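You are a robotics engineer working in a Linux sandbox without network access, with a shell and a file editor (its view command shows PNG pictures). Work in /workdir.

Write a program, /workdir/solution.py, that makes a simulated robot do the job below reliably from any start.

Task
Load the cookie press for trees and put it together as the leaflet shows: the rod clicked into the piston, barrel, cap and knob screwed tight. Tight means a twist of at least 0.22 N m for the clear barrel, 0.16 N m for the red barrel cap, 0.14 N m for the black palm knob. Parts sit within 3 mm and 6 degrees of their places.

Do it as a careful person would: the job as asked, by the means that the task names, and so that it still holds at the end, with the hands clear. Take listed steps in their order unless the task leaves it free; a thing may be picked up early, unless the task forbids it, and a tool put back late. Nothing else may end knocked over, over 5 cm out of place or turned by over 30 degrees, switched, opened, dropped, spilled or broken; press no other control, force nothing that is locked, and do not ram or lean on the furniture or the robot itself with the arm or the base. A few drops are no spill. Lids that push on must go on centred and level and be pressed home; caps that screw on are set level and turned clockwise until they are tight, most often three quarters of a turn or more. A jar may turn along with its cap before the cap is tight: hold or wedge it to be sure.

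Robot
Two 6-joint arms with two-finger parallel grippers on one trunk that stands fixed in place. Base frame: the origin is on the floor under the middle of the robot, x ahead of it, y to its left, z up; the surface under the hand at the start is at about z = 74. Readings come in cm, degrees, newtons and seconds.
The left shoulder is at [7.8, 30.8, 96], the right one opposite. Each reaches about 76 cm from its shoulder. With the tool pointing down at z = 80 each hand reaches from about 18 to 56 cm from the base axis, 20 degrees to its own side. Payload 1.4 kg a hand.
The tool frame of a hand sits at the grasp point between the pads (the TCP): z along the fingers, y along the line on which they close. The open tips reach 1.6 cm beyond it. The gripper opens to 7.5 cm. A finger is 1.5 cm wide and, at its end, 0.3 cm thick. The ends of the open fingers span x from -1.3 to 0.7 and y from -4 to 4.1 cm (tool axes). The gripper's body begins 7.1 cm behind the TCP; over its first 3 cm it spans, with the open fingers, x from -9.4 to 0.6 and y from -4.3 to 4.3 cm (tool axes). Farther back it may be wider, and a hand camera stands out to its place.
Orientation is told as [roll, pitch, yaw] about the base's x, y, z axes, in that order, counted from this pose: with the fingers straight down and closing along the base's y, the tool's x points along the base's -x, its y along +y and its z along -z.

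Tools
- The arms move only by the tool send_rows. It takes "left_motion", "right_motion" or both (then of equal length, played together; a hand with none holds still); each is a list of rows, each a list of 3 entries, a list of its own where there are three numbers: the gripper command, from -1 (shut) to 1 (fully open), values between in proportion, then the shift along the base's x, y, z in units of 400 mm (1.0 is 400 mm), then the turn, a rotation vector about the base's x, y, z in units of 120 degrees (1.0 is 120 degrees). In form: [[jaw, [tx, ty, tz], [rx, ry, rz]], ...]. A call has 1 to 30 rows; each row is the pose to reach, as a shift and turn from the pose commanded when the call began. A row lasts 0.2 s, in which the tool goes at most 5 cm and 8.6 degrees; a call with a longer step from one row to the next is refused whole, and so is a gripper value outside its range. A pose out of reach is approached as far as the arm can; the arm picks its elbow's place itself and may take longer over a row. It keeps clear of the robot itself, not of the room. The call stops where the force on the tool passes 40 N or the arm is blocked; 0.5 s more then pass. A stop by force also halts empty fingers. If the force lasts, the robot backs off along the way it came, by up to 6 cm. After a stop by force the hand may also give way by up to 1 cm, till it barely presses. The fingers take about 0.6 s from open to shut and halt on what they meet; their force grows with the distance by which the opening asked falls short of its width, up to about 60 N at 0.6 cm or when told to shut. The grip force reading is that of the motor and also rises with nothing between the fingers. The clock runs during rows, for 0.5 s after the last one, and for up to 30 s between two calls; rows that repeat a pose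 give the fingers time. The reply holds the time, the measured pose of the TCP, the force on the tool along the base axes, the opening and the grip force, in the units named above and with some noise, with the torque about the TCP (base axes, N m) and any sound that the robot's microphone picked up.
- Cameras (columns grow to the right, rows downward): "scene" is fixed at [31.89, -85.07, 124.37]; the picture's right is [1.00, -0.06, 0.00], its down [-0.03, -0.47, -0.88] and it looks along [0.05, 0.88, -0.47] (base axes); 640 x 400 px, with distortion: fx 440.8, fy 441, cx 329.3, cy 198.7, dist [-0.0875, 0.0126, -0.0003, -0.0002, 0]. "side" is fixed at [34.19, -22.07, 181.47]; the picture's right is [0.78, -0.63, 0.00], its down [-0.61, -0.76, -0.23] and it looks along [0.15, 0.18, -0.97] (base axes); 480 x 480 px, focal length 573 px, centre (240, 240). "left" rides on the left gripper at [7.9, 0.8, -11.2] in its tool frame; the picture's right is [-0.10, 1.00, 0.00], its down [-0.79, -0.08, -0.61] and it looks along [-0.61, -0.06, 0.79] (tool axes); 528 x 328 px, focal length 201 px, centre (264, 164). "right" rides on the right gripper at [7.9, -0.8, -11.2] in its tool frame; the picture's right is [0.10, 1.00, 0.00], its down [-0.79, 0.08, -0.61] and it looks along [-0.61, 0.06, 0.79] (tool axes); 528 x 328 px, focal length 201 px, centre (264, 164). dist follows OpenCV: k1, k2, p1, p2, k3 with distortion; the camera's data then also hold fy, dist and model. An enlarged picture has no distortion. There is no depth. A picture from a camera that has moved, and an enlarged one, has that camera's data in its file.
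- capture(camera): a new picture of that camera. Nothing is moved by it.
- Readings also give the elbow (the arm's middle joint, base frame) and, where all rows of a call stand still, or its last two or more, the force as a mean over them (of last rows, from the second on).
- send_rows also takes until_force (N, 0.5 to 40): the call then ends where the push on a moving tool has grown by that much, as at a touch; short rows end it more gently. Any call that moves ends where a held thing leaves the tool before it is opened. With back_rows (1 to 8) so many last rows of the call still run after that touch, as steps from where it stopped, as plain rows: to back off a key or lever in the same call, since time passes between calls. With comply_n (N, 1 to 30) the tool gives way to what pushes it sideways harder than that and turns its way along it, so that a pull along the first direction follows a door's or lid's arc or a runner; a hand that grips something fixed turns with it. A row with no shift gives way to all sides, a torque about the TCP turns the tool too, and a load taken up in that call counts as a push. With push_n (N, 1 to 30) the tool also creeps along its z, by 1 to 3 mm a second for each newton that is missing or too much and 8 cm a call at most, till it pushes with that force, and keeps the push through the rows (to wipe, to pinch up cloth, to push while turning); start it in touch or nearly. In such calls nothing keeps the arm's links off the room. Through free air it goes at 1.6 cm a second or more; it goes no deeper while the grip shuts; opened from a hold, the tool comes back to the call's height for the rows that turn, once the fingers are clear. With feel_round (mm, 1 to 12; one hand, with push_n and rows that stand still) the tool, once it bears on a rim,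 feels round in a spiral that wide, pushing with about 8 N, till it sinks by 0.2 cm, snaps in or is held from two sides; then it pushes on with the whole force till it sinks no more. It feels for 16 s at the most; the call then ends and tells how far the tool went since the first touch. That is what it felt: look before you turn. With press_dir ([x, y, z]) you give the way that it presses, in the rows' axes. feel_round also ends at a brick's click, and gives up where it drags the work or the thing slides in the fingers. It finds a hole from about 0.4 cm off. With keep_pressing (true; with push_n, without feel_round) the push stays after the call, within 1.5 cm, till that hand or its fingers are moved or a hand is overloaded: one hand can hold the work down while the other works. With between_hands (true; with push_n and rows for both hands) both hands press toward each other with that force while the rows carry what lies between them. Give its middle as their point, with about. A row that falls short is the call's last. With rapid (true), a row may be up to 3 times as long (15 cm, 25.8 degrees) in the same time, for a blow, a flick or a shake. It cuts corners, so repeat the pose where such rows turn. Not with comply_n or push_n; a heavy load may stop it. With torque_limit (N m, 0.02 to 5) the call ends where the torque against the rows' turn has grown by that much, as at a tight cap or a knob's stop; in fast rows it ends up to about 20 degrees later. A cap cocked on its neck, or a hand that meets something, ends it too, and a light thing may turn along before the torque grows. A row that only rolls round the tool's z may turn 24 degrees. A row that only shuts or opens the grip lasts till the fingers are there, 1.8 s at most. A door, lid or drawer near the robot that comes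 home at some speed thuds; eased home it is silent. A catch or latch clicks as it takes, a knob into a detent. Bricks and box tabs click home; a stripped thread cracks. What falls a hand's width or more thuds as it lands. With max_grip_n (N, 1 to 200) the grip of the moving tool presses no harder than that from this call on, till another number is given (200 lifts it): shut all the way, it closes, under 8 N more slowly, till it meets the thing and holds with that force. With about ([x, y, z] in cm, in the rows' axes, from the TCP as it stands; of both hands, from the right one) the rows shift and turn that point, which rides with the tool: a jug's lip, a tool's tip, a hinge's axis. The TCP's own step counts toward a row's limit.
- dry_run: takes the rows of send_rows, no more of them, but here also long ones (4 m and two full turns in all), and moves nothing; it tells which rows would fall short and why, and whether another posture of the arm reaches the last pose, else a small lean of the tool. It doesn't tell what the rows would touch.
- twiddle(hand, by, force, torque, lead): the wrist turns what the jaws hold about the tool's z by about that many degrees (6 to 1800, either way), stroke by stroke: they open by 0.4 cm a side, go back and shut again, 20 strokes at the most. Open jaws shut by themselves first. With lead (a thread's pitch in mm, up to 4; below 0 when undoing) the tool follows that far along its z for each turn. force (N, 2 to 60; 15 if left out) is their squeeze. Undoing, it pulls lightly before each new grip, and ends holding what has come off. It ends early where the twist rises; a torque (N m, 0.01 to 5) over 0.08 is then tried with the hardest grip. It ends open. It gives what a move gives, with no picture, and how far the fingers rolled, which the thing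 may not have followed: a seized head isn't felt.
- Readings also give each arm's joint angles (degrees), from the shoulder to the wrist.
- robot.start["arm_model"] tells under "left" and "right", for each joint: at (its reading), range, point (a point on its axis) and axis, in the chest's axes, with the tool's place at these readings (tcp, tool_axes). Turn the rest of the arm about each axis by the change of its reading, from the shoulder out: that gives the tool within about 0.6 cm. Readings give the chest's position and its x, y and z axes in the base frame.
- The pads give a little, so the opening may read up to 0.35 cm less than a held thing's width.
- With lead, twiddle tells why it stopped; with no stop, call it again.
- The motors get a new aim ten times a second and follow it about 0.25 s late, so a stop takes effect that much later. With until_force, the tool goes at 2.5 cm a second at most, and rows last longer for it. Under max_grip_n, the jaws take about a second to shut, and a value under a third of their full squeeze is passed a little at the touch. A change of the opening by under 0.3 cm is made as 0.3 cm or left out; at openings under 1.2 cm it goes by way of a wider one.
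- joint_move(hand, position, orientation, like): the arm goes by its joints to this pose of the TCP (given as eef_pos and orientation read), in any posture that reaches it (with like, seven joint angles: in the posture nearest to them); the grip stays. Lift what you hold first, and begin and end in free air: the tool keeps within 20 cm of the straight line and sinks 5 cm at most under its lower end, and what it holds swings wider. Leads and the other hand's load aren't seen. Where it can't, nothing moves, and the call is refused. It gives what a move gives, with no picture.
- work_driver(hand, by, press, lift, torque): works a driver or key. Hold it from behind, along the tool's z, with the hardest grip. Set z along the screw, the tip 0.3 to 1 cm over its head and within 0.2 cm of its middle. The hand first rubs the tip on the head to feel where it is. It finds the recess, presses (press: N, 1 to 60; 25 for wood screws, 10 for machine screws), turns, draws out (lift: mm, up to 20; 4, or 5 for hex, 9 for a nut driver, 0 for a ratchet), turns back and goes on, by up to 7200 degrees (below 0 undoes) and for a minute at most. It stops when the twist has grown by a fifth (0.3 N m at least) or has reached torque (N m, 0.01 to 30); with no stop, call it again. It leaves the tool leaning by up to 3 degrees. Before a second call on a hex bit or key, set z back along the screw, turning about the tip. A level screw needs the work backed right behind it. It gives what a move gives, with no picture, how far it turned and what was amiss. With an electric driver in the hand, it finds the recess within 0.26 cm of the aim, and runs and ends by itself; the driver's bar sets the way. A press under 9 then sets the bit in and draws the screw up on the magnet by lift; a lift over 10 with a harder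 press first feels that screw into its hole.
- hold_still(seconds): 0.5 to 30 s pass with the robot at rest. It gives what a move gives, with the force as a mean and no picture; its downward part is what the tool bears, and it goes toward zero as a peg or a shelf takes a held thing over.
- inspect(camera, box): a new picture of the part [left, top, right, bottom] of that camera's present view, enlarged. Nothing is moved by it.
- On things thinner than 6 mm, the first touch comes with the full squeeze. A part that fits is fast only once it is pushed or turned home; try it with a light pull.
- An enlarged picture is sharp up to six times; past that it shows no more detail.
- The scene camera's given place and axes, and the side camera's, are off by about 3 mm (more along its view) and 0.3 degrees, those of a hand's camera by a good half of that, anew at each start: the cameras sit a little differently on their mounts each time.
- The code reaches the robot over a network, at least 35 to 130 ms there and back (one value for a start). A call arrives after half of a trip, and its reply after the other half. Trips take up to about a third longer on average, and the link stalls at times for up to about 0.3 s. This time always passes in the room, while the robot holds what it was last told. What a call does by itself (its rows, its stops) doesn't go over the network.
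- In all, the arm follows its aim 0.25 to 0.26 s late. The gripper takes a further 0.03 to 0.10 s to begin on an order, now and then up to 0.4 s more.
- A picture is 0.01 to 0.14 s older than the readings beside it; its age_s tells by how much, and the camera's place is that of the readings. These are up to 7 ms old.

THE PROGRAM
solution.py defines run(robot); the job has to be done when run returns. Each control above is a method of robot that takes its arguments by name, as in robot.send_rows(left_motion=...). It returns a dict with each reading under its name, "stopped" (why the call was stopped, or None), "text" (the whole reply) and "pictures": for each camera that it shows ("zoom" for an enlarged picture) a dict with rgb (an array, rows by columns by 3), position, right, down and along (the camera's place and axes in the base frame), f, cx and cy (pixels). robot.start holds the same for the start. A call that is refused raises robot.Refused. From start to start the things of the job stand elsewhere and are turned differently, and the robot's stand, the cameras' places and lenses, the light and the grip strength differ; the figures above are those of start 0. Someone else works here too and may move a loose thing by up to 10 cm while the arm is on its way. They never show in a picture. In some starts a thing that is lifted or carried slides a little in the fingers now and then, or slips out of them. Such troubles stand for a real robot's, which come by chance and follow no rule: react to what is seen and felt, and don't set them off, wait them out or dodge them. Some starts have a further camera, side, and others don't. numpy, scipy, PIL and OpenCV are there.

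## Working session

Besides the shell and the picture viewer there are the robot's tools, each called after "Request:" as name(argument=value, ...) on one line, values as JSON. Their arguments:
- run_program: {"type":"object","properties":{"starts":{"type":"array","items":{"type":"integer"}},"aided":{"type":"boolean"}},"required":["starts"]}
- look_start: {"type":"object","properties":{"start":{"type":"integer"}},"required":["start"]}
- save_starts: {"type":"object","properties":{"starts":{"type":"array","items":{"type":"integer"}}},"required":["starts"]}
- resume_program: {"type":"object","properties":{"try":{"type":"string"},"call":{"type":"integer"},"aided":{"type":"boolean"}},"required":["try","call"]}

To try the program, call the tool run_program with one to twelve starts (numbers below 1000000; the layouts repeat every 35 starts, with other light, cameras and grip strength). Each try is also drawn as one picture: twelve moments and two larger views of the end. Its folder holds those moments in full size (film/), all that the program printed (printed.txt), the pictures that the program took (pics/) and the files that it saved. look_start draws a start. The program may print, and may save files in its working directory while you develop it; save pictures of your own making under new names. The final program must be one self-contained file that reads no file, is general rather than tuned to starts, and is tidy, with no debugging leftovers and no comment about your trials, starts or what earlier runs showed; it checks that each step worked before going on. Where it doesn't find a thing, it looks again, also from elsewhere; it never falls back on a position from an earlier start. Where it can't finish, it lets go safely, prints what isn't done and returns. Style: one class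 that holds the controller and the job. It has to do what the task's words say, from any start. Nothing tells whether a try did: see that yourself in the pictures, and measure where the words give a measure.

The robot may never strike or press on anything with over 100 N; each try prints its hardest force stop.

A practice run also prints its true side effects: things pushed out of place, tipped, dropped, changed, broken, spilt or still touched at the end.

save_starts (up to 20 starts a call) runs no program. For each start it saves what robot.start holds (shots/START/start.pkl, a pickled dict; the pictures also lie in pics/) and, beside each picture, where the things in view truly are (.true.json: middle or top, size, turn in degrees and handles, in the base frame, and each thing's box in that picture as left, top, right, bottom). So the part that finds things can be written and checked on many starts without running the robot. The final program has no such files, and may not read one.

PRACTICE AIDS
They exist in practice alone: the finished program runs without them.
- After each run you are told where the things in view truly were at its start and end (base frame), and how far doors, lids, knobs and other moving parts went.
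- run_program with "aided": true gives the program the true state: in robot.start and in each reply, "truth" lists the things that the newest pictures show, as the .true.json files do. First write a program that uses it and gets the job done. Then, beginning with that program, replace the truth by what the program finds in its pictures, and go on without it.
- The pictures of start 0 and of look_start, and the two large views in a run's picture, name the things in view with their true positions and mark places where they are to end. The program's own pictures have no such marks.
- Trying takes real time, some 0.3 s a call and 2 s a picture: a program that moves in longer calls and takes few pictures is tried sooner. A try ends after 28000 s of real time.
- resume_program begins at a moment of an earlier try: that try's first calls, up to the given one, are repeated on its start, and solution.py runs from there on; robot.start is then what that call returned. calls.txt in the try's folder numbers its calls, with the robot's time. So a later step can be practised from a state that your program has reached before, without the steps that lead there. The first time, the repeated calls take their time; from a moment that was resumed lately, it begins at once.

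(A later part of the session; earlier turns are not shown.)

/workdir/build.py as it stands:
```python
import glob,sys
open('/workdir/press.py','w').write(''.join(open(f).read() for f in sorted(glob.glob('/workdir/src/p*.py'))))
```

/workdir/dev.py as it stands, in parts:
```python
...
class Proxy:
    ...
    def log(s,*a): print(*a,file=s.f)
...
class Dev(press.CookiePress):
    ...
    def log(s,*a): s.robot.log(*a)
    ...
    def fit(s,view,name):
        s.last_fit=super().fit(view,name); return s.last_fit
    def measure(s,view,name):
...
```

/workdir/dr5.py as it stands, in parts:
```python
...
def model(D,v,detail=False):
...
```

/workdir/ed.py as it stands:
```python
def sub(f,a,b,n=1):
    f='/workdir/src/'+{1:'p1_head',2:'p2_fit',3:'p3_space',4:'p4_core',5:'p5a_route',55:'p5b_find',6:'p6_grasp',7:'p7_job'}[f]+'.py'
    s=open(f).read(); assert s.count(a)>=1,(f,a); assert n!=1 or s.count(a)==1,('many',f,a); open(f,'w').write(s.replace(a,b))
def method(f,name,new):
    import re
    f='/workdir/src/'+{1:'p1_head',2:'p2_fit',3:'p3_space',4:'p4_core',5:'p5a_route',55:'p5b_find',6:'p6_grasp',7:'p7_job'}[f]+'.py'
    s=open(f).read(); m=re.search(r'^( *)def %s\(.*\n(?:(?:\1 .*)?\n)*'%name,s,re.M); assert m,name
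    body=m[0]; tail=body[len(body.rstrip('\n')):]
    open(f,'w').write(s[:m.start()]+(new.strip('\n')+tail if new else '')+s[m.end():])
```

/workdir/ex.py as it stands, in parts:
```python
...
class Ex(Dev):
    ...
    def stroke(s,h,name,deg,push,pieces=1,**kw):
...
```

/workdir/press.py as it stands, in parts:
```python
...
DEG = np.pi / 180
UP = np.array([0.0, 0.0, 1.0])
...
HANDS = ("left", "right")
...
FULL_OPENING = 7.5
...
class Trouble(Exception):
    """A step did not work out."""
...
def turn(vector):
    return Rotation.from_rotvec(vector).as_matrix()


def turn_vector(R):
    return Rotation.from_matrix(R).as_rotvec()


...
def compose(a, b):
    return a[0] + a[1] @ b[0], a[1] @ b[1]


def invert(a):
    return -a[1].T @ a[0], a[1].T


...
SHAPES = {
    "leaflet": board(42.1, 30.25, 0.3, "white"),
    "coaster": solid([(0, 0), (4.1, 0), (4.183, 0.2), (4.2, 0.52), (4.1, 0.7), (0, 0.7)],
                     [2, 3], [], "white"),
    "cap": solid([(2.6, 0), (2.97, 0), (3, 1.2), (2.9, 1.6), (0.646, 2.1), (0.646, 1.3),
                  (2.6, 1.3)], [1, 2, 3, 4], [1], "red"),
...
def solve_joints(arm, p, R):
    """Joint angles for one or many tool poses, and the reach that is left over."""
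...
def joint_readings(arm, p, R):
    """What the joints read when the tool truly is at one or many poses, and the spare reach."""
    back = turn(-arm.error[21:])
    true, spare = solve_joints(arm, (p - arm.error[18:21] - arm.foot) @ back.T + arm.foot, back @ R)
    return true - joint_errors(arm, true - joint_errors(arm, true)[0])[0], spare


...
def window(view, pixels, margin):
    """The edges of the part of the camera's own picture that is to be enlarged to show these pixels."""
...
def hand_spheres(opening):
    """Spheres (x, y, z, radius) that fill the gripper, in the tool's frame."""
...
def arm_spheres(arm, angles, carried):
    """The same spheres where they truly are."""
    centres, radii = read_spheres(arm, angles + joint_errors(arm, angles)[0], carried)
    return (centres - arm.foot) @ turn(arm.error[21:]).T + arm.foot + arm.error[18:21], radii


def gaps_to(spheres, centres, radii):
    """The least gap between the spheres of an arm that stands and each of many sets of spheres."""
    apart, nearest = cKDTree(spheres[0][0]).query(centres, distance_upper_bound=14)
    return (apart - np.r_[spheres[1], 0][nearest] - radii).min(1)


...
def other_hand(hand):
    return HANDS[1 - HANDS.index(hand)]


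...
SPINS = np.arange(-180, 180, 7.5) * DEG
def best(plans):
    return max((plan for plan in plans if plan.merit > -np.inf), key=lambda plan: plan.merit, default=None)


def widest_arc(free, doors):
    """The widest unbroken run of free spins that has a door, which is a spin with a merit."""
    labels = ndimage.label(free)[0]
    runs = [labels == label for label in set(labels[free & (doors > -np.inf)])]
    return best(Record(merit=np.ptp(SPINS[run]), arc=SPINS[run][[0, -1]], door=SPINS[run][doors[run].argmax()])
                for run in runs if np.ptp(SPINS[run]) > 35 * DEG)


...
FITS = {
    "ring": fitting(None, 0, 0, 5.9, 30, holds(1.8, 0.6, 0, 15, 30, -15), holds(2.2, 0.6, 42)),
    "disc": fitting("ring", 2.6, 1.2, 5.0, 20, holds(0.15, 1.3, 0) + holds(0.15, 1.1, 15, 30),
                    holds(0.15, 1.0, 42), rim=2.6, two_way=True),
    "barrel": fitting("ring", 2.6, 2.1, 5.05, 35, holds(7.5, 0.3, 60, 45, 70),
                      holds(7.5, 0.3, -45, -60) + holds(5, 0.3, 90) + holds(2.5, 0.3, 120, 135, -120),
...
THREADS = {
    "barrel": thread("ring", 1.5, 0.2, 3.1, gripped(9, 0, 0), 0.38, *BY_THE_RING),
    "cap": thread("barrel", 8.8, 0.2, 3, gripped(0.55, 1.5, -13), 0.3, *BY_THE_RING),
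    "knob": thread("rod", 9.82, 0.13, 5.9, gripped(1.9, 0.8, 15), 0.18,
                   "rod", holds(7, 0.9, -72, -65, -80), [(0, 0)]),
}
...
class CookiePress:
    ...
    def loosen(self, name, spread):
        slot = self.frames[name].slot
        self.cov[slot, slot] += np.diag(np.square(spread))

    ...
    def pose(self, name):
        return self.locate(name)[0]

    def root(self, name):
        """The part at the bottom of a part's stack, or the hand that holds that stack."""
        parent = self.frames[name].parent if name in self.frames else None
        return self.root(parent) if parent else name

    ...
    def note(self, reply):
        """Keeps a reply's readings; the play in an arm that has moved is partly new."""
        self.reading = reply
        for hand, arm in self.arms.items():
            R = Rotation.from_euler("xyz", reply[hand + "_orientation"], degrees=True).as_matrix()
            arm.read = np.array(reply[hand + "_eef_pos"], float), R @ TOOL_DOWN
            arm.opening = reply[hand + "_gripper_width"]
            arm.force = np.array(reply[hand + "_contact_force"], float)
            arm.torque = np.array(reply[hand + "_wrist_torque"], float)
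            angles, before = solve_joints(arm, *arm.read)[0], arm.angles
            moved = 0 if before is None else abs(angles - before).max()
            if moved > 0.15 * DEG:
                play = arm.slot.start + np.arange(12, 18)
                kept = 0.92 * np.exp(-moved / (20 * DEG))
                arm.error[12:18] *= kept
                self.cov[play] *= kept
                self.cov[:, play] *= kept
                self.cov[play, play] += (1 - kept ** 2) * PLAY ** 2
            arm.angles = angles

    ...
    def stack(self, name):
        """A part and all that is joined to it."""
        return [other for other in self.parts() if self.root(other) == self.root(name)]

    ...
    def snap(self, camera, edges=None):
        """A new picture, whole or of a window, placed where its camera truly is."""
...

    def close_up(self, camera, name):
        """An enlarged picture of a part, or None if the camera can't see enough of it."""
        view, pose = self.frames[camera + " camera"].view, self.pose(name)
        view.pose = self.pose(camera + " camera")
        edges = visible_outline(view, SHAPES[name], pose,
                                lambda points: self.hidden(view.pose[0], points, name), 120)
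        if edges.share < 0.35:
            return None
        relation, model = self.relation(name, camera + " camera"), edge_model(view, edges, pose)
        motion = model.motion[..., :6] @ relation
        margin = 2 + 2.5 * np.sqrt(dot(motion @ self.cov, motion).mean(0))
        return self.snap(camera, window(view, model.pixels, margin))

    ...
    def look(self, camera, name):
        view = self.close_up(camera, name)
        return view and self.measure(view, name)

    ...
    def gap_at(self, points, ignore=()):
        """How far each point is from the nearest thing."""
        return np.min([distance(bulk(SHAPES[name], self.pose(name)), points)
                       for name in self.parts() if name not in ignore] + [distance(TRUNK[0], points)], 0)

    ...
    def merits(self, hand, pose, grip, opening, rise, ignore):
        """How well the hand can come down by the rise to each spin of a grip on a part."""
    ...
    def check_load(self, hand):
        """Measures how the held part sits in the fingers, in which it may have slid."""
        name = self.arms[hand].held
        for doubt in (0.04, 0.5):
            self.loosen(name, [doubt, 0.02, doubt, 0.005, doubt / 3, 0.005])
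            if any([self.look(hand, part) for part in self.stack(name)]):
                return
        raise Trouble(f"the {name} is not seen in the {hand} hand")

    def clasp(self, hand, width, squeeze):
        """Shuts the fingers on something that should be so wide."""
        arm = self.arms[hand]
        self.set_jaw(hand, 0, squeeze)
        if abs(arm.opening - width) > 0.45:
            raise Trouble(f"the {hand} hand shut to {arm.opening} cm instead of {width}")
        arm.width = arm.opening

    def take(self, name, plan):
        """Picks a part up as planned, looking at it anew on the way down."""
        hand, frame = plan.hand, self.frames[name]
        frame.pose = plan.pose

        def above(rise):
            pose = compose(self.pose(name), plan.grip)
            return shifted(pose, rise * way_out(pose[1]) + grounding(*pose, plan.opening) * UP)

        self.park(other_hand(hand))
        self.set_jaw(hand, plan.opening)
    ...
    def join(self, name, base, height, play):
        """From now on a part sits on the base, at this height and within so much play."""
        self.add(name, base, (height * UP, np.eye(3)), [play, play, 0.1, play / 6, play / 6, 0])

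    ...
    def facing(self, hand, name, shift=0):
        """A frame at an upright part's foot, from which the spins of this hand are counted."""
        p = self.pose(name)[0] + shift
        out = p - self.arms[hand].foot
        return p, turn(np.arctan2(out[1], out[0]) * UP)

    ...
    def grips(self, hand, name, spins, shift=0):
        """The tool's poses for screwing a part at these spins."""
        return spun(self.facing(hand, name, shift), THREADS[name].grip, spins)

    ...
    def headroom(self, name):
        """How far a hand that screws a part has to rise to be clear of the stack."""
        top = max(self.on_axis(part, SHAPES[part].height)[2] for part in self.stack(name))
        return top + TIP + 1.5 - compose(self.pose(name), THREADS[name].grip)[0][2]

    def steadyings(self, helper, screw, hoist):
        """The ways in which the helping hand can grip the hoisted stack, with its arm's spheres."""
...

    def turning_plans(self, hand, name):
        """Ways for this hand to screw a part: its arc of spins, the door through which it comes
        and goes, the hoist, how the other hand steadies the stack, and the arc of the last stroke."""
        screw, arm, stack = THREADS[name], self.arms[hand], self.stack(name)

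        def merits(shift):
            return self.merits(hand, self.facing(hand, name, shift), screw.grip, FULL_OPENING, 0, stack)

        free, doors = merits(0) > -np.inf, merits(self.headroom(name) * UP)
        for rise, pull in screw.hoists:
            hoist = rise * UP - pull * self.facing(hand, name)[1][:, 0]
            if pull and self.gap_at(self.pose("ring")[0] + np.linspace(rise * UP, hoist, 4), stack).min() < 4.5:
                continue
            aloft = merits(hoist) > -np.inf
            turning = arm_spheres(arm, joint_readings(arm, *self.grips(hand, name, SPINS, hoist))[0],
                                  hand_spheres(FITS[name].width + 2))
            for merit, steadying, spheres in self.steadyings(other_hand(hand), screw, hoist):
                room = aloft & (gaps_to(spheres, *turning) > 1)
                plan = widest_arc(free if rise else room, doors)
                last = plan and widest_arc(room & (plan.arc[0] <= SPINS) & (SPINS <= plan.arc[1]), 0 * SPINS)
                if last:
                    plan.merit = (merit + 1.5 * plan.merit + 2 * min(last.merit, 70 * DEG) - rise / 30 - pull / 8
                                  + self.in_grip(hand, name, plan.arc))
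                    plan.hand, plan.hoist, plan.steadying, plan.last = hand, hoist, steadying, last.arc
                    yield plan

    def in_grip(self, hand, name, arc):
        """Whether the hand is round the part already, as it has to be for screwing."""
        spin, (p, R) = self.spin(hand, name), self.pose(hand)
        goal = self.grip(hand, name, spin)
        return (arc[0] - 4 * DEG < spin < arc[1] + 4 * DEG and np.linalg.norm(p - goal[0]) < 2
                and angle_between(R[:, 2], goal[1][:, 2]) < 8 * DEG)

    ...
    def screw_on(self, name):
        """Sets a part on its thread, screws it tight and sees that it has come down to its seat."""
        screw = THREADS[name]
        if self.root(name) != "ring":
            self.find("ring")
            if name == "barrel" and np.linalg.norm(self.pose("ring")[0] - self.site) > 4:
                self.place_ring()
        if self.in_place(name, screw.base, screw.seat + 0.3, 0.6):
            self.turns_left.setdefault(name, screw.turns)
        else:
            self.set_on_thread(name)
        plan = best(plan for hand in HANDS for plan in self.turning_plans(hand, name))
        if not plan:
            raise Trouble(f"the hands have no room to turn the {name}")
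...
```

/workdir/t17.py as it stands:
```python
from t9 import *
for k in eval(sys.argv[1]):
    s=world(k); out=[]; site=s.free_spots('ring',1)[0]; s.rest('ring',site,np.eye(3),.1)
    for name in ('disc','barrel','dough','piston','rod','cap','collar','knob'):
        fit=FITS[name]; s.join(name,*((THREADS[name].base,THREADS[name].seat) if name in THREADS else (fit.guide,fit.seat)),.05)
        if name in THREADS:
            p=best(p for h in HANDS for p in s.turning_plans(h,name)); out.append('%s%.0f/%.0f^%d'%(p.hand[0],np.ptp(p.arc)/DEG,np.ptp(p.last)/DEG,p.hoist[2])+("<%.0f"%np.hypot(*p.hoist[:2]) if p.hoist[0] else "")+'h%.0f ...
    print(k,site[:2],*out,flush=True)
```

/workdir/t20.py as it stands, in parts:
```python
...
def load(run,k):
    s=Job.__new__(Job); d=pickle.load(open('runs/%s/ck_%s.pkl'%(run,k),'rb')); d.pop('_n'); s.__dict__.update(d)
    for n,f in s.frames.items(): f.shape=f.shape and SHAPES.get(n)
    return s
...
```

```bash
cd /workdir; cat > t21.py <<'E'
from t20 import *
s=load('048_start47',8); s.variety=0
name='cap'; screw=THREADS[name]
show=lambda a:''.join('#' if x else '.' for x in a)
print([(p.hand,p.arc/DEG,p.last/DEG,p.hoist) for h in HANDS for p in s.turning_plans(h,name)][:3])
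for hand in HANDS:
    arm=s.arms[hand]; stack=s.stack(name)
    m=lambda sh:s.merits(hand,s.facing(hand,name,sh),screw.grip,FULL_OPENING,0,stack)
    for rise,pull in screw.hoists[:3]:
        hoist=rise*UP-pull*s.facing(hand,name)[1][:,0]
        aloft=m(hoist)>-np.inf
        turning=arm_spheres(arm,joint_readings(arm,*s.grips(hand,name,SPINS,hoist))[0],hand_spheres(FITS[name].width+2))
        print(hand,rise,pull,show(aloft))
        for _,st,sp in s.steadyings(other_hand(hand),screw,hoist):
            g=gaps_to(sp,*turning); print('   %4d'%(st[1]/DEG),''.join('.' if not a else '-' if x<0 else str(int(min(x*2,9))) for a,x in zip(aloft,g)))
E
python t21.py; grep -n "STEP 7" -A400 runs/048_start47/log.txt | grep -v "^.*  @" | cut -c1-150 | tail -22
```

```text
[]
left 7.5 0 ........######......................#####.......
   -112 ........2-----......................45678.......
   -105 ........1-----......................34567.......
left 7.5 5 ........########.................########.......
   -119 ........31------.................23345678.......
   -112 ........31------.................22334567.......
   -105 ........31------.................12233456.......
   -112 ........31------.................77888999.......
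left 7.5 10 .......#############..........############......
   -119 .......5431---------..........-01223345678......
   -112 .......6531---------..........--0122334567......
   -105 .......7531---------..........---012233456......
   -112 .......8531---------..........234677888999......
right 7.5 0 ........#######...................#######.......
    105 ........7654332...................-----02.......
    112 ........8765433...................-----03.......
    119 ........9876543...................-----13.......
    112 ........9999888...................-----02.......
    119 ........9999988...................-----13.......
right 7.5 5 ........##########.............###########......
    105 ........654332210-.............--------136......
    112 ........7654332210.............--------245......
    119 ........8765433221.............-------0234......
    112 ........9998887764.............--------146......
    119 ........9999888776.............-------0247......
right 7.5 10 ........##################################......
    105 ........54332210------010-------------1357......
    112 ........654332210------011------------1456......
    119 ........7654332210------0111----------1345......
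    112 ........998887765321111232------------1468......
740-#495 t607 send l n2 j1.00 d[0. 0. 0.]  p [26.15, 37.35, 105.96] F [-0.3, 1.1, 0.1] T [-0.02, 0.0, 0.02] w 7.4 g 0.0  
741-#496 t608 send r n2 j1.00 d[0. 0. 0.]  p [33.4, -0.99, 98.31] F [0.8, 0.4, -0.8] T [0.02, -0.07, 0.0] w 7.48 g 0.1  
749-TROUBLE the hands have no room to turn the cap | screw_on:2139
750-#504 t611 send l n2 j1.00 d[0. 0. 0.]  p [26.15, 37.36, 105.97] F [-0.4, -0.4, 0.1] T [0.01, 0.02, 0.01] w 7.4 g 0.1  
751-#505 t612 send r n2 j1.00 d[0. 0. 0.]  p [33.4, -0.98, 98.32] F [0.0, 0.8, -0.5] T [0.0, -0.07, 0.01] w 7.48 g 0.1  
759-TROUBLE the hands have no room to turn the cap | screw_on:2139
760-#513 t615 send l n2 j1.00 d[0. 0. 0.]  p [26.15, 37.36, 105.97] F [-0.4, 0.3, -0.4] T [0.05, -0.01, 0.0] w 7.4 g 0.0  
761-#514 t616 send r n2 j1.00 d[0. 0. 0.]  p [33.41, -0.97, 98.34] F [1.1, -0.1, -0.5] T [0.0, -0.04, -0.01] w 7.48 g 0.1  
769-TROUBLE the hands have no room to turn the cap | screw_on:2139
770-#522 t620 send l n2 j1.00 d[0. 0. 0.]  p [26.15, 37.36, 105.98] F [0.1, -0.1, -0.6] T [0.01, -0.02, 0.01] w 7.4 g 0.0  
771-#523 t621 send r n2 j1.00 d[0. 0. 0.]  p [33.42, -0.97, 98.35] F [0.6, 0.4, 0.2] T [0.02, -0.03, 0.0] w 7.48 g 0.0  
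779-TROUBLE the hands have no room to turn the cap | screw_on:2139
780-#531 t624 send l n2 j1.00 d[0. 0. 0.]  p [26.15, 37.36, 105.98] F [-0.6, -0.1, 0.4] T [0.01, -0.02, 0.0] w 7.4 g 0.2  
781-#532 t625 send r n2 j1.00 d[0. 0. 0.]  p [33.42, -0.97, 98.36] F [-0.3, -0.1, 0.1] T [-0.04, -0.03, 0.0] w 7.48 g 0.1  
789-TROUBLE the hands have no room to turn the cap | screw_on:2139
790-CHECKPOINT 8 call 539
791-STEP 8 clear the hands t625 wall 20
792-#540 t628 send l n2 j1.00 d[0. 0. 0.]  p [26.15, 37.36, 105.98] F [0.0, -0.1, 0.0] T [0.03, 0.01, -0.01] w 7.4 g 0.2  
793-#541 t629 send r n2 j1.00 d[0. 0. 0.]  p [33.42, -0.96, 98.37] F [0.8, 0.0, -0.1] T [-0.02, -0.05, 0.01] w 7.48 g 0.0  
794-#542 t634 send r n23 j1.00 d[ -5.85 -36.23   7.44]  p [27.59, -37.09, 106.1] F [1.2, 0.5, 0.2] T [-0.05, -0.03, 0.0] w 7.48 g 0.1  
795-#543 t635 send r n2 j1.00 d[-1.19 -0.77  0.27]  p [26.44, -37.92, 106.3] F [2.8, 0.5, 1.5] T [-0.02, 0.01, -0.02] w 7.48 g 0.0  
796-END t635 calls 543
```

```bash
cd /workdir; n=$(grep -n "STEP 9" runs/048_start45/log.txt | cut -d: -f1); tail -n +$n runs/048_start45/log.txt | grep -v "  @" | cut -c1-135 | sed -n 18,92p
```

```text
#637 t791 send r n2 j-1.00 d[ 0.05  0.06 -0.13]  p [26.24, -9.84, 97.23] F [0.3, -0.9, 2.9] T [-0.04, 0.09, 0.03] w 4.03 g 34.9  
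#638 t792 send r n3 j-1.00 d[-1.21 -1.14 -0.93]  p [26.13, -9.86, 97.19] F [-1.2, -2.1, 5.1] T [0.09, -0.04, 0.0] w 4.03 g 34.1  
#639 t793 send r n3 j-1.00 d[0.69 0.77 1.25]  p [26.23, -9.92, 97.26] F [0.5, 0.9, 1.4] T [0.02, -0.02, -0.03] w 4.03 g 34.2  
#640 t794 send r n2 j0.61 d[0. 0. 0.]  p [26.17, -9.96, 97.19] F [0.9, 0.1, 1.8] T [0.0, 0.02, 0.01] w 6.03 g 0.1  
#641 t796 send r n4 j0.61 d[ 0.01 -0.05  4.15]  p [26.1, -10.04, 101.26] F [-1.4, -1.2, -1.2] T [0.01, -0.03, 0.0] w 6.03 g 0.2  
#642 t799 send r n10 j0.61 d[  0.3  -28.12   4.91]  p [26.02, -38.24, 106.29] F [2.0, -0.8, 2.1] T [0.01, 0.04, 0.02] w 6.03 g 0.0  
#643 t800 send r n2 j0.09 d[0. 0. 0.]  p [26.03, -38.21, 106.29] F [0.7, -0.5, -0.3] T [0.01, 0.01, -0.01] w 4.25 g 0.0  
#644 t804 send r n18 j0.09 d[  0.63  22.48 -14.73]  p [26.97, -15.81, 91.34] F [-0.6, -0.8, 1.5] T [-0.03, 0.04, 0.08] w 4.25 g 0.1  
#651 t807 send r n4 j0.09 d[-0.91  2.38 -0.24]  p [25.92, -13.35, 91.02] F [1.7, -2.7, -2.1] T [-0.05, 0.05, 0.05] w 4.25 g 0.0  
#657 t810 send r n4 j0.09 d[-0.38  2.31 -0.27]  p [25.8, -11.1, 90.79] F [-1.1, 2.2, 0.0] T [0.01, -0.06, -0.06] w 4.25 g 0.0  
#658 t811 send r n2 j0.09 d[-0.3   0.13 -0.05]  p [25.37, -11.04, 90.8] F [-1.1, 0.0, 0.8] T [-0.01, 0.0, 0.0] w 4.25 g 0.0  
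#659 t812 send r n2 j0.09 d[ 0.13  0.07 -0.06]  p [25.4, -10.85, 90.72] F [1.9, -2.3, -0.8] T [-0.02, 0.04, 0.04] w 4.25 g 0.0  
#660 t813 send r n2 j0.09 d[ 0.1  -0.12  0.02]  p [25.5, -10.93, 90.81] F [0.6, -1.1, -0.4] T [-0.03, -0.05, 0.0] w 4.25 g 0.1  
#661 t815 send r n2 j-1.00 d[0. 0. 0.] {'max_grip_n': 60} p [25.55, -10.95, 90.86] F [-0.4, 0.8, -0.3] T [0.03, -0.02, -0.01] w 1.09 g 
#662 t816 send l n2 j0.61 d[0. 0. 0.]  p [26.93, 37.62, 105.93] F [-0.4, 0.0, -0.5] T [0.0, 0.01, 0.01] w 6.06 g 0.0  
#663 t819 send l n14 j0.61 d[ -0.61 -47.5   -4.65]  p [26.09, -9.64, 101.24] F [1.9, -4.7, 2.2] T [0.03, 0.04, -0.03] w 6.06 g 0.1  
#665 t821 send l n2 j0.61 d[ 0.28 -0.33 -0.88]  p [26.32, -9.91, 100.57] F [0.0, -0.5, -0.6] T [0.02, 0.01, 0.04] w 6.06 g 0.0  
#666 t822 send l n3 j0.61 d[ 0.18 -0.07 -2.25]  p [26.53, -10.09, 99.98] F [2.5, -4.9, 3.6] T [0.0, 0.04, -0.02] w 6.06 g 0.2  {'left h
SHORT []
REGRIP knob left 60
#667 t823 send l n2 j0.61 d[ 0.1  -0.1   0.31]  p [26.53, -9.99, 100.06] F [-1.6, 2.1, -1.6] T [-0.01, 0.02, 0.03] w 6.06 g 0.0  
#668 t824 send l n2 j0.61 d[0. 0. 0.]  p [26.53, -9.99, 100.06] F [-0.8, 2.5, -1.5] T [0.02, -0.02, 0.0] w 6.06 g 0.2  
#670 t825 send l n11 j0.61 d[-0.25 -0.06 -2.55]  p [26.65, -10.19, 99.91] F [0.5, -0.9, 1.5] T [-0.02, 0.02, -0.03] w 6.06 g 0.1  {'lef
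SHORT []
TROUBLE the left hand can't turn round the knob | swivel:2005 < regrip:2008 < regrip:97 < run_down:2113 < screw_on:2148
#671 t826 send l n2 j1.00 d[0. 0. 0.]  p [26.65, -10.18, 99.9] F [0.4, -1.5, 1.6] T [0.01, -0.02, 0.01] w 7.46 g 0.1  
#672 t828 send l n3 j1.00 d[-0.01  0.05  1.52]  p [26.66, -10.01, 101.08] F [-1.6, 3.0, -2.5] T [-0.05, -0.02, 0.0] w 7.46 g 0.1  
#673 t829 send r n2 j-0.04 d[0. 0. 0.]  p [25.58, -10.98, 90.84] F [0.5, -1.5, 1.0] T [0.01, -0.01, -0.02] w 3.59 g 0.0  
#674 t830 send r n5 j-0.04 d[ 1.51 -6.46  1.08]  p [27.05, -17.44, 91.84] F [-0.2, 0.3, 0.6] T [0.0, 0.0, -0.03] w 3.59 g 0.1  
#683 t837 send r n18 j-0.04 d[ -0.51 -20.84  14.35]  p [26.6, -38.28, 106.23] F [0.5, 0.9, -1.2] T [0.02, -0.04, -0.03] w 3.59 g 0.1  
#684 t840 send l n15 j1.00 d[ 0.09 47.86  4.62]  p [27.07, 38.05, 105.43] F [1.3, -1.1, 1.3] T [0.04, -0.02, 0.04] w 7.46 g 0.1  
#685 t841 send r n2 j0.09 d[0. 0. 0.]  p [26.63, -38.32, 106.34] F [0.4, -0.4, 1.4] T [0.02, 0.02, 0.02] w 4.09 g 0.0  
#686 t846 send r n18 j0.09 d[ -0.    22.43 -14.84]  p [26.57, -15.81, 91.31] F [-2.2, 1.4, 2.5] T [-0.03, -0.03, -0.05] w 4.09 g 0.0  
#693 t848 send r n4 j0.09 d[-0.5   2.27 -0.24]  p [25.91, -13.65, 91.07] F [1.2, -1.1, -0.4] T [-0.02, 0.01, 0.02] w 4.09 g 0.0  
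#700 t851 send r n4 j0.09 d[-0.39  2.56 -0.33]  p [25.69, -11.1, 90.67] F [0.9, 0.5, -0.4] T [0.01, 0.0, 0.02] w 4.09 g 0.1  
#701 t852 send r n2 j0.09 d[-0.19  0.04  0.05]  p [25.57, -11.04, 90.73] F [0.5, -2.0, 0.1] T [0.0, -0.02, -0.01] w 4.09 g 0.0  
#702 t854 send r n2 j-1.00 d[0. 0. 0.] {'max_grip_n': 60} p [25.61, -10.98, 90.84] F [-0.5, -0.7, 0.2] T [0.02, 0.0, -0.04] w 1.09 g 58
#703 t855 send l n2 j0.61 d[0. 0. 0.]  p [27.06, 38.04, 105.41] F [0.0, 0.2, 0.0] T [0.0, 0.01, -0.01] w 6.06 g 0.1  
#704 t859 send l n14 j0.61 d[ -0.64 -47.96  -4.09]  p [26.3, -9.88, 101.73] F [1.4, -1.9, 1.7] T [0.04, 0.02, 0.02] w 6.06 g 0.1  
#706 t860 send l n3 j0.61 d[ 0.12 -0.08 -1.35]  p [26.3, -10.21, 100.45] F [3.2, -5.4, 3.2] T [0.01, 0.0, -0.05] w 6.06 g 0.1  
#707 t861 send l n2 j0.61 d[ 0.18  0.25 -0.11]  p [26.31, -10.07, 100.25] F [2.8, -4.9, 3.3] T [-0.02, 0.03, -0.05] w 6.06 g 0.0  
#708 t862 send l n3 j0.61 d[ 0.18  0.05 -1.93]  p [26.44, -10.04, 99.8] F [-1.0, -0.8, 0.5] T [-0.02, 0.02, 0.06] w 6.06 g 0.1  {'left 
SHORT []
REGRIP knob left 60
#709 t863 send l n2 j0.61 d[-0.34 -0.31  0.47]  p [26.41, -10.04, 99.8] F [-0.8, 0.6, -0.1] T [-0.05, 0.02, -0.02] w 6.06 g 0.0  {'left
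SHORT []
#710 t864 send l n2 j0.61 d[0. 0. 0.]  p [26.41, -10.04, 99.8] F [-0.7, 1.3, 0.6] T [-0.02, 0.0, -0.03] w 6.06 g 0.1  
#712 t865 send l n10 j0.61 d[-0.18 -0.01 -2.27]  p [26.41, -10.04, 99.8] F [-1.0, 0.3, -0.7] T [-0.03, 0.03, -0.02] w 6.06 g 0.1  {'lef
SHORT []
TROUBLE the left hand can't turn round the knob | swivel:2005 < regrip:2008 < regrip:97 < run_down:2113 < screw_on:2148
#713 t866 send l n2 j0.61 d[-0.2  -0.15  0.24]  p [26.41, -10.04, 99.8] F [-0.7, 0.9, -0.4] T [0.0, 0.01, 0.01] w 6.06 g 0.2  {'left ha
SHORT []
#714 t868 send l n2 j1.00 d[0. 0. 0.]  p [26.4, -9.97, 99.62] F [-0.9, 0.5, -0.8] T [-0.02, -0.04, -0.02] w 7.46 g 0.0  
#715 t869 send l n3 j1.00 d[-0.01  0.05  1.81]  p [26.44, -9.83, 101.51] F [-3.8, 5.4, -4.3] T [-0.07, -0.03, 0.01] w 7.46 g 0.1  
#716 t870 send r n2 j-0.04 d[0. 0. 0.]  p [25.51, -11.0, 90.82] F [0.1, -0.6, 0.7] T [-0.02, -0.02, 0.01] w 3.59 g 0.0  
#717 t872 send r n5 j-0.04 d[ 1.51 -6.49  1.04]  p [27.1, -17.42, 92.03] F [0.4, 0.4, -2.1] T [-0.02, -0.06, -0.03] w 3.59 g 0.0  
#726 t878 send r n18 j-0.04 d[ -0.6  -20.81  14.17]  p [26.36, -38.04, 106.09] F [-0.4, -0.4, -1.7] T [0.05, -0.01, 0.05] w 3.59 g 0.1 
#727 t882 send l n15 j1.00 d[ 0.36 47.66  4.19]  p [26.69, 38.04, 105.63] F [1.5, 0.0, 1.0] T [0.05, -0.01, 0.05] w 7.46 g 0.0  
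#728 t883 send r n2 j0.09 d[0. 0. 0.]  p [26.35, -38.13, 106.1] F [0.9, -0.6, 0.6] T [0.02, 0.02, 0.01] w 4.09 g 0.1  
#729 t887 send r n18 j0.09 d[ -0.42  22.12 -14.6 ]  p [25.91, -16.2, 91.59] F [0.9, -0.3, 0.3] T [-0.03, 0.01, 0.01] w 4.09 g 0.0  
#736 t890 send r n4 j0.09 d[-0.15  2.64 -0.45]  p [25.7, -13.49, 90.95] F [0.8, -1.2, -0.6] T [-0.03, 0.05, 0.05] w 4.09 g 0.1  
#742 t892 send r n4 j0.09 d[-0.07  2.4  -0.08]  p [25.88, -11.05, 90.89] F [1.1, -0.2, -2.3] T [-0.03, 0.03, 0.01] w 4.09 g 0.0  
#743 t894 send r n2 j0.09 d[-0.31 -0.02 -0.03]  p [25.54, -11.11, 90.82] F [1.7, -0.5, -2.9] T [0.01, -0.03, 0.02] w 4.09 g 0.1  
#744 t895 send r n2 j-1.00 d[0. 0. 0.] {'max_grip_n': 60} p [25.54, -11.13, 90.88] F [-0.1, -0.2, 0.9] T [0.0, -0.03, 0.0] w 1.1 g 58.8
#745 t896 send l n2 j0.61 d[0. 0. 0.]  p [26.6, 37.94, 105.63] F [0.0, 1.0, 0.7] T [0.03, 0.01, -0.01] w 6.06 g 0.0  
#746 t900 send l n15 j0.61 d[ -0.07 -47.89  -4.3 ]  p [26.57, -10.21, 101.67] F [2.5, -4.8, 1.9] T [0.02, 0.06, 0.03] w 6.06 g 0.0  
#748 t901 send l n3 j0.61 d[-0.28  0.22 -1.29]  p [26.4, -9.97, 99.91] F [-1.7, 3.4, -2.5] T [-0.02, -0.02, -0.01] w 6.06 g 0.1  
#749 t902 send l n3 j0.61 d[ 0.07 -0.06 -1.58]  p [26.49, -9.95, 98.32] F [1.7, -3.1, 0.7] T [0.02, 0.01, 0.0] w 6.06 g 0.1  
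REGRIP knob left 60
#750 t904 send l n2 j0.61 d[ 0.12  0.1  -0.48]  p [26.52, -9.92, 97.96] F [2.5, -5.7, 2.6] T [0.07, 0.07, 0.02] w 6.06 g 0.1  
#751 t905 send l n2 j0.61 d[0. 0. 0.]  p [26.55, -9.9, 97.92] F [-0.1, -0.2, -0.1] T [-0.01, 0.02, 0.03] w 6.06 g 0.1  
#753 t908 send l n11 j0.61 d[-0.42 -0.1  -0.4 ]  p [26.24, -9.96, 97.74] F [2.0, -2.8, 1.2] T [0.01, 0.03, -0.02] w 6.06 g 0.1  
#755 t909 send l n2 j0.61 d[-0.18 -0.37 -0.24]  p [26.21, -10.27, 97.42] F [1.3, -1.6, -0.1] T [0.03, 0.01, -0.02] w 6.06 g 0.1  
#756 t910 send l n2 j-1.00 d[0. 0. 0.] {'max_grip_n': 60} p [26.2, -10.19, 97.37] F [0.8, -1.5, 1.6] T [0.04, 0.01, 0.0] w 3.98 g 58.8 
#757 t915 send l n19 j-1.00 d[ 0.49  0.29 -1.71]  p [26.6, -10.31, 97.24] F [-0.7, 0.6, 3.4] T [0.09, 0.0, 0.05] w 3.98 g 59.2  
```

```bash
cd /workdir; ls runs/048_start45/ runs/048_start45/pics | head -30; grep -n "^ *66[1-6]" runs/048_start45/calls.txt | cut -c1-200; ls runs/048_start45/pics | awk -F_ '$1>=660 && $1<=670' | tr '\n' ' '
```

```text
runs/048_start45/:
calls.txt
ck_0.pkl
ck_1.pkl
ck_10.pkl
ck_2.pkl
ck_3.pkl
ck_4.pkl
ck_5.pkl
ck_6.pkl
ck_7.pkl
ck_8.pkl
ck_9.pkl
film
film.png
log.txt
ov
pics
printed.txt
solution.py

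runs/048_start45/pics:
000_left.json
000_left.png
000_right.json
000_right.png
000_scene.json
000_scene.png
000_side.json
000_side.png
661:661 814.7 s send_rows
662:662 816.0 s send_rows
663:663 819.4 s send_rows
664:664 819.5 s inspect
665:665 820.7 s send_rows
666:666 821.7 s send_rows
660_right.json 660_right.png 661_zoom.json 661_zoom.png 662_zoom.json 662_zoom.png 664_zoom.json 664_zoom.png 669_zoom.json 669_zoom.png 
```

```bash
cd /workdir; cat > t22.py <<'E'
from t20 import *
import json,glob
s=load('048_start45',10); s.variety=0
def toolpose(f,hand):
    d=json.load(open(f)); ax=np.stack([d['right'],d['down'],d['along']],1)
    return compose((np.array(d['position']),turn(turn_vector(ax))),invert(s.frames[hand+' camera'].mount))
fs=sorted(glob.glob('runs/048_start45/pics/*.json'))
for f in fs:
    n=int(f.split('/')[-1].split('_')[0])
    if 640<n<675 or 690<n<715: print(n,np.round(json.load(open(f))['position'],1),end=' | ')
print()
for fl,fr,pr,pl in (('664','656',[25.55,-10.95,90.86],[26.53,-10.09,99.98]),('705','699',[25.61,-10.98,90.84],[26.41,-10.04,99.8]),('747','741',[25.54,-11.13,90.88],[26.2,-10.19,97.37])):
    L=toolpose(glob.glob('runs/048_start45/pics/%s_*.json'%fl)[0],'left'); R=toolpose(glob.glob('runs/048_start45/pics/%s_*.json'%fr)[0],'right')
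    print(L[0],L[1][:,1],L[1][:,2],R[0],R[1][:,1],R[1][:,2])
    al=solve_joints(s.arms['left'],np.array(pl),L[1])[0]; ar=solve_joints(s.arms['right'],np.array(pr),R[1])[0]
    for nm,fn in (('read',read_spheres),('true',arm_spheres)):
        cl,rl=fn(s.arms['left'],al[None],hand_spheres(6)); cr,rr=fn(s.arms['right'],ar[None],hand_spheres(1.1))
        D=np.linalg.norm(cl[0][:,None]-cr[0][None],axis=2)-rl[:,None]-rr[None]; i,j=np.unravel_index(D.argmin(),D.shape)
        print(nm,'gap %.2f'%D.min(),i-len(rl),cl[0][i],j-len(rr),cr[0][j],'gaps_to %.2f'%gaps_to((cr,rr),cl,rl)[0], hand_spheres(6)[i] if i<len(hand_spheres(6)) else '',hand_spheres(1.1)[j] if j<len(hand_spheres(6)) else '')
E
python t22.py
```

```text
642 [ 18.7 -18.6 107. ] | 643 [ 18.7 -18.6 107. ] | 645 [ 18.6 -18.4 106.4] | 646 [ 18.6 -18.4 106.4] | 654 [ 18.6 -18.4 106.9] | 655 [ 18.6 -18.4 106.9] | 656 [ 14.  -91.2 106.2] | 657 [ 14.  -91.2 106.2] | 660 [ 37.2 -34.3  90.5] | 661 [ 37.2 -34.3  90.5] | 662 [ 14.  -91.2 106.2] | 664 [ 36.9 -34.2  86.6] | 669 [ 36.9 -34.   89.9] | 671 [ 19.7 -18.2 108.6] | 672 [ 19.7 -18.2 108.6] | 673 [ 14.  -91.2 106.2] | 693 [ 28.4 -25.2 101.2] | 694 [ 28.4 -25.2 101.2] | 695 [ 28.4 -25.2 101.2] | 696 [ 28.4 -25.2 101.2] | 697 [ 28.4 -25.2 101.2] | 698 [ 28.4 -25.2 101.2] | 700 [ 27.5 -22.9 100.8] | 701 [ 27.5 -22.9 100.7] | 702 [ 27.5 -22.9 100.7] | 703 [ 27.5 -22.9 100.7] | 704 [ 27.5 -22.9 100.7] | 712 [ 22.8   0.3 110. ] | 
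[ 45.56 -27.8   78.07] [-0.69  0.72 -0.09] [ 0.26  0.13 -0.96] [ 19.12 -78.76 103.33] [ 0.94 -0.34 -0.09] [0.35 0.85 0.4 ]
read gap 3.77 -94 [ 28.75 -12.53  98.73] -13 [ 31.46 -17.83  93.03] gaps_to 5.80 [ 0.53 -3.17  1.45  0.17] 
true gap 4.21 -94 [ 28.33 -12.82  98.67] -13 [ 31.86 -18.32  92.95] gaps_to 4.96 [ 0.53 -3.17  1.45  0.17] Traceback (most recent call last):
  File "/workdir/t22.py", line 13, in <module>
    L=toolpose(glob.glob('runs/048_start45/pics/%s_*.json'%fl)[0],'left'); R=toolpose(glob.glob('runs/048_start45/pics/%s_*.json'%fr)[0],'right')
               ~~~~~~~~~~~~~~~~~~~~~~~~~~~~~~~~~~~~~~~~~~~~~~~^^^
IndexError: list index out of range
```

```bash
cd /workdir; sed -i 's/if 640<n<675 or 690<n<715/if 703<n<810/; s/for fl,fr,pr,pl in .*/for fl,fr,pr,pl in eval(sys.argv[1]):/' t22.py; python t22.py "[]"
```

```text
704 [ 27.5 -22.9 100.7] | 712 [ 22.8   0.3 110. ] | 717 [ 23.2  -0.1 108.8] | 723 [ 14.  -91.2 106.2] | 724 [ 14.  -91.2 106.2] | 725 [ 14.  -91.2 106.2] | 726 [ 14.  -91.2 106.2] | 727 [ 14.  -91.2 106.2] | 728 [ 23.4  -0.1 109.9] | 729 [ 28.5 -26.9 101.7] | 730 [ 14.  -91.2 106.2] | 735 [ 28.  -25.2 101.2] | 736 [ 28.  -25.2 101.2] | 737 [ 28.  -25.2 101.2] | 738 [ 28.  -25.2 101.2] | 739 [ 28.  -25.2 101.2] | 740 [ 28.  -25.2 101.2] | 743 [ 27.4 -23.2 100.8] | 744 [ 27.4 -23.2 100.8] | 745 [ 27.4 -23.2 100.8] | 746 [ 27.4 -23.2 100.8] | 747 [ 27.4 -23.2 100.8] | 748 [ 27.4 -23.2 100.8] | 754 [ 21.7  -0.5 110.5] | 760 [ 21.8  -0.7 108.6] | 767 [ 14.  -91.2 106.2] | 768 [ 14.  -91.2 106.2] | 769 [ 14.  -91.2 106.2] | 770 [ 14.  -91.2 106.2] | 771 [ 14.  -91.2 106.2] | 772 [ 21.8  -0.5 110.3] | 773 [ 28.5 -26.9 101.8] | 774 [ 14.  -91.2 106.2] | 779 [ 26.  -25.8 101.4] | 780 [ 26.  -25.8 101.4] | 781 [ 26.  -25.8 101.4] | 782 [ 26.  -25.8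 101.4] | 783 [ 26.  -25.8 101.4] | 784 [ 26.  -25.8 101.4] | 786 [ 25.8 -23.2 100.7] | 787 [ 25.8 -23.2 100.7] | 788 [ 25.8 -23.2 100.7] | 789 [ 25.8 -23.2 100.7] | 790 [ 25.8 -23.2 100.7] | 797 [ 24.6   0.2 110.3] | 802 [ 24.6   0.3 106.8] | 804 [ 16.2  -8.2 106.8] | 
```

```bash
cd /workdir; python t22.py "(('717','704',[25.55,-10.95,90.86],[26.53,-10.09,99.98]),('760','748',[25.61,-10.98,90.84],[26.41,-10.04,99.8]),('802','790',[25.54,-11.13,90.88],[26.2,-10.19,97.37]))" | tail -9; ls *.py | tr '\n' ' '; ls runs/045_start27
```

```text
[ 26.65  -9.99 100.05] [ 0.91  0.41 -0.03] [ 0.08 -0.25 -0.97] [ 25.86 -13.28  90.99] [0.96 0.26 0.02] [-0.25  0.95 -0.18]
read gap 1.86 -1 [ 30.94 -17.54 121.55] -7 [ 28.62 -27.64 120.18] gaps_to 1.86  
true gap 1.44 -1 [ 29.69 -18.04 121.33] -7 [ 29.03 -28.   120.18] gaps_to 1.44  
[ 26.51 -10.02  99.77] [ 0.85  0.53 -0.03] [ 0.11 -0.23 -0.97] [ 25.88 -13.62  91.05] [0.96 0.26 0.03] [-0.25  0.95 -0.18]
read gap 1.85 -1 [ 30.85 -17.53 121.35] -7 [ 28.62 -27.68 120.19] gaps_to 1.85  
true gap 1.46 -1 [ 29.6  -18.03 121.12] -7 [ 29.02 -28.03 120.2 ] gaps_to 1.46  
[26.69 -9.88 97.91] [ 0.96  0.29 -0.03] [ 0.05 -0.25 -0.97] [ 25.63 -13.46  90.96] [0.99 0.13 0.03] [-0.12  0.98 -0.18]
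read gap 1.81 -44 [ 24.45 -17.92 104.41] -99 [ 25.89 -21.27 101.75] gaps_to 1.81 [-8.4 -4.1 -5.   1.1] [  8.9  -0.6 -11.9   1.6]
true gap 2.38 -44 [ 23.77 -18.2  104.  ] -99 [ 26.73 -21.75 101.89] gaps_to 2.38 [-8.4 -4.1 -5.   1.1] [  8.9  -0.6 -11.9   1.6]
a1.py a2.py a3.py aa.py aa2.py aa3.py aa4.py aa5.py afterdrop.py b1.py build.py c1.py c2.py c3.py cal0.py d1.py d2.py dev.py dev0.py dr.py dr2.py dr3.py dr4.py dr5.py e40.py e41.py e42.py e43.py e44.py ed.py ex.py exdrop.py fit0.py g0.py job.py k1.py kin0.py mont.py off.py press.py prof0.py prof1.py prof2.py res.py solution.py sv.py t1.py t10.py t11.py t12.py t13.py t14.py t15.py t16.py t17.py t2.py t20.py t21.py t22.py t3.py t4.py t5.py t6.py t7.py t8.py t9.py x1.py calls.txt
dry.pkl
film
film.png
log.txt
ov
pics
printed.txt
solution.py
```

```bash
cd /workdir; cp -r src src_048; cat > e48.py <<'E'
from ed import *
sub(3,'''    apart, nearest = cKDTree(spheres[0][0]).query(centres, distance_upper_bound=14)
    return (apart - np.r_[spheres[1], 0][nearest] - radii).min(1)
''','''    gaps = []
    for alike in (spheres[1] < 2, spheres[1] >= 2):
        apart, nearest = cKDTree(spheres[0][0, alike]).query(centres, distance_upper_bound=14)
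        gaps.append((apart - np.r_[spheres[1][alike], 0][nearest] - radii).min(1))
    return np.minimum(*gaps)
''')
sub(3,'''def widest_arc(free, doors):
    """The widest unbroken run of free spins that has a door, which is a spin with a merit."""
    labels = ndimage.label(free)[0]
    runs = [labels == label for label in set(labels[free & (doors > -np.inf)])]
    return best(Record(merit=np.ptp(SPINS[run]), arc=SPINS[run][[0, -1]], door=SPINS[run][doors[run].argmax()])
                for run in runs if np.ptp(SPINS[run]) > 35 * DEG)
''','''def arcs(free):
    """The unbroken runs of free spins that are wide enough for a stroke."""
    labels, count = ndimage.label(free)
    return [labels == label for label in range(1, count + 1) if np.ptp(SPINS[labels == label]) > 35 * DEG]
''')
method(7,'turning_plans','''    def turning_plans(self, hand, name):
        """Ways for this hand to screw a part: its arc of spins, the door through which it comes
        and goes, the hoist, how the other hand steadies the stack, and the arc of the last stroke."""
        screw, arm, stack = THREADS[name], self.arms[hand], self.stack(name)

        def stage(shift):
            angles = joint_readings(arm, *self.grips(hand, name, SPINS, shift))[0]
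            return (self.merits(hand, self.facing(hand, name, shift), screw.grip, FULL_OPENING, 0, stack),
                    arm_spheres(arm, angles, hand_spheres(FITS[name].width + 2)))

        free, (doors, coming) = stage(0)[0] > -np.inf, stage(self.headroom(name) * UP)
        for rise, pull in screw.hoists:
            hoist = rise * UP - pull * self.facing(hand, name)[1][:, 0]
            if pull and self.gap_at(self.pose("ring")[0] + np.linspace(rise * UP, hoist, 4), stack).min() < 4.5:
                continue
            aloft, turning = stage(hoist)
            for merit, steadying, spheres in self.steadyings(other_hand(hand), screw, hoist):
                gaps = np.where(aloft > -np.inf, gaps_to(spheres, *turning), -1)
                entries = doors + (0 if rise else np.minimum(gaps_to(spheres, *coming) - 3, 0) * 3)
                for margin in (2.4, 1.2, 0.3):
                    for arc in arcs(free if rise else gaps > margin):
                        for last in arcs(arc & (gaps > margin)) if entries[arc].max() > -np.inf else ():
                            plan = Record(hand=hand, hoist=hoist, steadying=steadying, arc=SPINS[arc][[0, -1]],
                                          last=SPINS[last][[0, -1]], door=SPINS[arc][entries[arc].argmax()])
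                            plan.merit = (merit + 1.5 * np.ptp(plan.arc) + 2 * min(np.ptp(plan.last), 60 * DEG)
                                          + 1.5 * margin - rise / 30 - pull / 8 + self.in_grip(hand, name, plan.arc))
                            yield plan
''')
sub(6,'''        name = self.arms[hand].held
        for doubt in (0.04, 0.5):
            self.loosen(name, [doubt, 0.02, doubt, 0.005, doubt / 3, 0.005])
            if any([self.look(hand, part) for part in self.stack(name)]):
                return
        raise Trouble(f"the {name} is not seen in the {hand} hand")
''','''        name = self.arms[hand].held
        for doubt in (0.04, 0.5):
            self.loosen(name, [doubt, 0.02, doubt, 0.005, doubt / 3, 0.005])
            if any([self.look(hand, part) for part in self.stack(name)]):
                return SHAPES[name].height > 3 * SHAPES[name].radius and self.mind_slide(hand)
        raise Trouble(f"the {name} is not seen in the {hand} hand")

    def mind_slide(self, hand):
        """A long part that has slid along its axis still fits its old outline, only less well."""
        name = self.arms[hand].held
        frame, slides = self.frames[name], np.arange(-1.6, 1.7, 0.2)
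        views, (p, R) = [self.close_up(camera, name, 1.6) for camera in (hand, "scene")], frame.pose
        supports = []
        for slide in slides:
            frame.pose = p + slide * R[:, 2], R
            fits = [self.fit(view, name) for view in views if view]
            supports.append([fit.support if fit else 0 for fit in fits])
        self.spy(name, slides, supports, views)
        slide = slides[np.argmax(np.sum(supports, 1) + 0.05 * (abs(slides) < 0.1) - 0.02 * abs(slides))]
        frame.pose = p + slide * R[:, 2], R
        if abs(slide) > 0.1:
            self.loosen(name, [0.15, 0.02, 0.15, 0.005, 0.03, 0.005])
            for view in filter(None, views):
                self.measure(view, name)
''')
sub(4,'''    def close_up(self, camera, name):
        """An enlarged picture of a part, or None if the camera can't see enough of it."""''','''    def close_up(self, camera, name, spare=0):
        """An enlarged picture of a part and so many cm round it, or None if too little is in sight."""''')
sub(4,'''        return self.snap(camera, window(view, model.pixels, margin))''','''        margin += spare * view.f / np.linalg.norm(pose[0] - view.pose[0])
        return self.snap(camera, window(view, model.pixels, margin))''')
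sub(6,'''        for hand in HANDS:
            for rank, hold in enumerate(choices):
                takes''','''        for hand, arm in self.arms.items():
            for rank, hold in enumerate(choices if arm.held in (None, name) else ()):
                takes''')
sub(7,'''            if name == "barrel" and np.linalg.norm(self.pose("ring")[0] - self.site) > 4:''','''            if name == "barrel" == self.root(name) and np.linalg.norm(self.pose("ring")[0] - self.site) > 4:''')
E
python e48.py; python build.py; cat >> dev.py <<'E'
def spy(s,name,slides,supports,views):
    a=np.array(supports); tot=a.sum(1); k=np.argmax(tot+0.05*(abs(slides)<.1)-.02*abs(slides))
    s.log('SLIDE @%d'%s.robot.n,name,'%.1f'%slides[k],'gain %.2f'%(tot[k]-tot[len(tot)//2]),*['| '+v.camera[:5]+' '+' '.join('%2d'%(100*x) for x in c) for v,c in zip(filter(None,views),a.T)])
Dev.spy=spy
E
time python t17.py "range(35)" 2>&1 | cut -c1-150
```

```text
0 [35. -2.] r240/67^12h112(14.8) r90/60^9<5h112(10.3) l165/165^0h-120(9.7)
1 [ 32. -10.] r240/67^12h112(14.7) r255/75^9h112(15.2) r225/225^0h112(11.3)
2 [ 35. -11.] r240/75^12h112(14.7) r240/45^12h112(14.2) r225/225^0h112(11.3)
3 [29. -1.] l240/60^12h-112(15.0) l240/45^9h-120(14.2) r225/225^0h120(11.3)
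4 [29. -6.] r240/60^12h112(14.8) r255/68^9h112(15.3) l165/165^0h-120(9.9)
5 [29. -8.] r240/60^9h112(14.8) r255/68^9h112(15.2) r225/225^0h112(11.2)
6 [31.  4.] l240/67^12h-112(14.8) l240/60^9<5h-112(14.2) r180/180^0h120(10.2)
7 [34. -6.] r240/75^9h112(14.8) r240/52^9h112(14.6) r225/225^0h112(11.3)
8 [29.  2.] r240/60^12h112(15.0) l240/52^9h-112(14.7) l225/225^0h-120(11.3)
9 [35.  2.] l240/67^12h-112(14.8) l90/60^9<5h-112(10.3) r165/165^0h120(9.7)
10 [ 33. -11.] r240/60^9<10h112(13.5) r255/75^9h112(15.2) r225/225^0h112(11.3)
11 [31.  3.] l240/60^9<5h-112(14.3) l240/60^9<5h-112(14.3) l225/225^0h-120(11.0)
12 [29.  1.] r240/60^9h112(15.1) r240/45^9h112(14.6) l225/225^0h-120(11.3)
13 [29. -9.] r240/60^12h112(14.7) r255/68^9h112(15.2) r225/225^0h112(11.3)
14 [35. -2.] r240/67^12h112(14.8) r90/60^9<5h112(10.3) l165/165^0h-120(9.7)
15 [31.  2.] r240/60^12h112(15.0) l240/45^9h-120(14.2) l225/225^0h-120(11.3)
16 [42.  1.] l225/68^12<10h-112(13.0) l45/37^9<5h-112(8.3) l45/45^0h112(9.3)
17 [29. -3.] l240/67^12h-120(14.7) r240/52^9h112(14.7) r225/225^0h120(11.3)
18 [30.  2.] l240/60^12h-112(14.9) l240/52^9h-112(14.5) l225/225^0h-120(11.3)
19 [32.  4.] r240/52^9<10h112(13.5) l240/52^9h-112(14.0) r165/165^0h120(9.8)
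20 [29. -1.] r240/60^12h112(15.0) r240/52^9h112(14.8) r225/225^0h120(11.3)
21 [34.  5.] r240/67^12<5h112(14.3) l240/45^9h-112(14.3) l225/225^0h-112(11.3)
22 [29. -3.] r240/60^12h112(14.9) r240/52^9h112(14.4) r225/225^0h120(11.3)
23 [33.  9.] l240/75^12h-112(14.7) l240/60^9h-112(14.8) l225/225^0h-112(11.4)
24 [35. -7.] r240/75^12h112(13.9) r240/67^9<5h112(14.1) r225/225^0h112(11.4)
25 [30. -1.] l240/60^12h-112(15.0) r240/45^9h120(14.2) r225/225^0h120(11.3)
26 [29.  4.] l240/52^9<5h-112(14.0) l240/45^12h-112(14.3) l225/225^0h-120(11.1)
27 [29.  4.] r240/67^9h120(14.8) l240/60^9h-120(14.6) l225/225^0h-120(11.1)
28 [31. -3.] l240/75^9h-120(14.7) r240/52^9h112(14.7) r225/225^0h120(10.9)
29 [29.  2.] l240/60^9h-112(14.9) l240/52^9h-112(14.7) l225/225^0h-120(11.3)
30 [32. -5.] l240/60^12<5h-112(14.4) r240/52^9h112(14.6) r225/225^0h112(11.2)
31 [33.  5.] r240/60^12<5h112(14.4) l240/60^9<5h-112(14.2) l225/225^0h-112(11.2)
32 [31. -2.] r240/67^12h112(14.9) r240/45^9h112(14.4) r225/225^0h120(11.2)
33 [33. -5.] r240/67^12h112(14.8) r240/37^12h112(14.0) r225/225^0h112(11.2)
34 [33. -3.] r240/67^12h112(14.2) r240/60^9<5h112(14.2) l180/180^0h-120(10.1)
real	2m12.900s
user	2m11.891s
sys	0m0.088s
```

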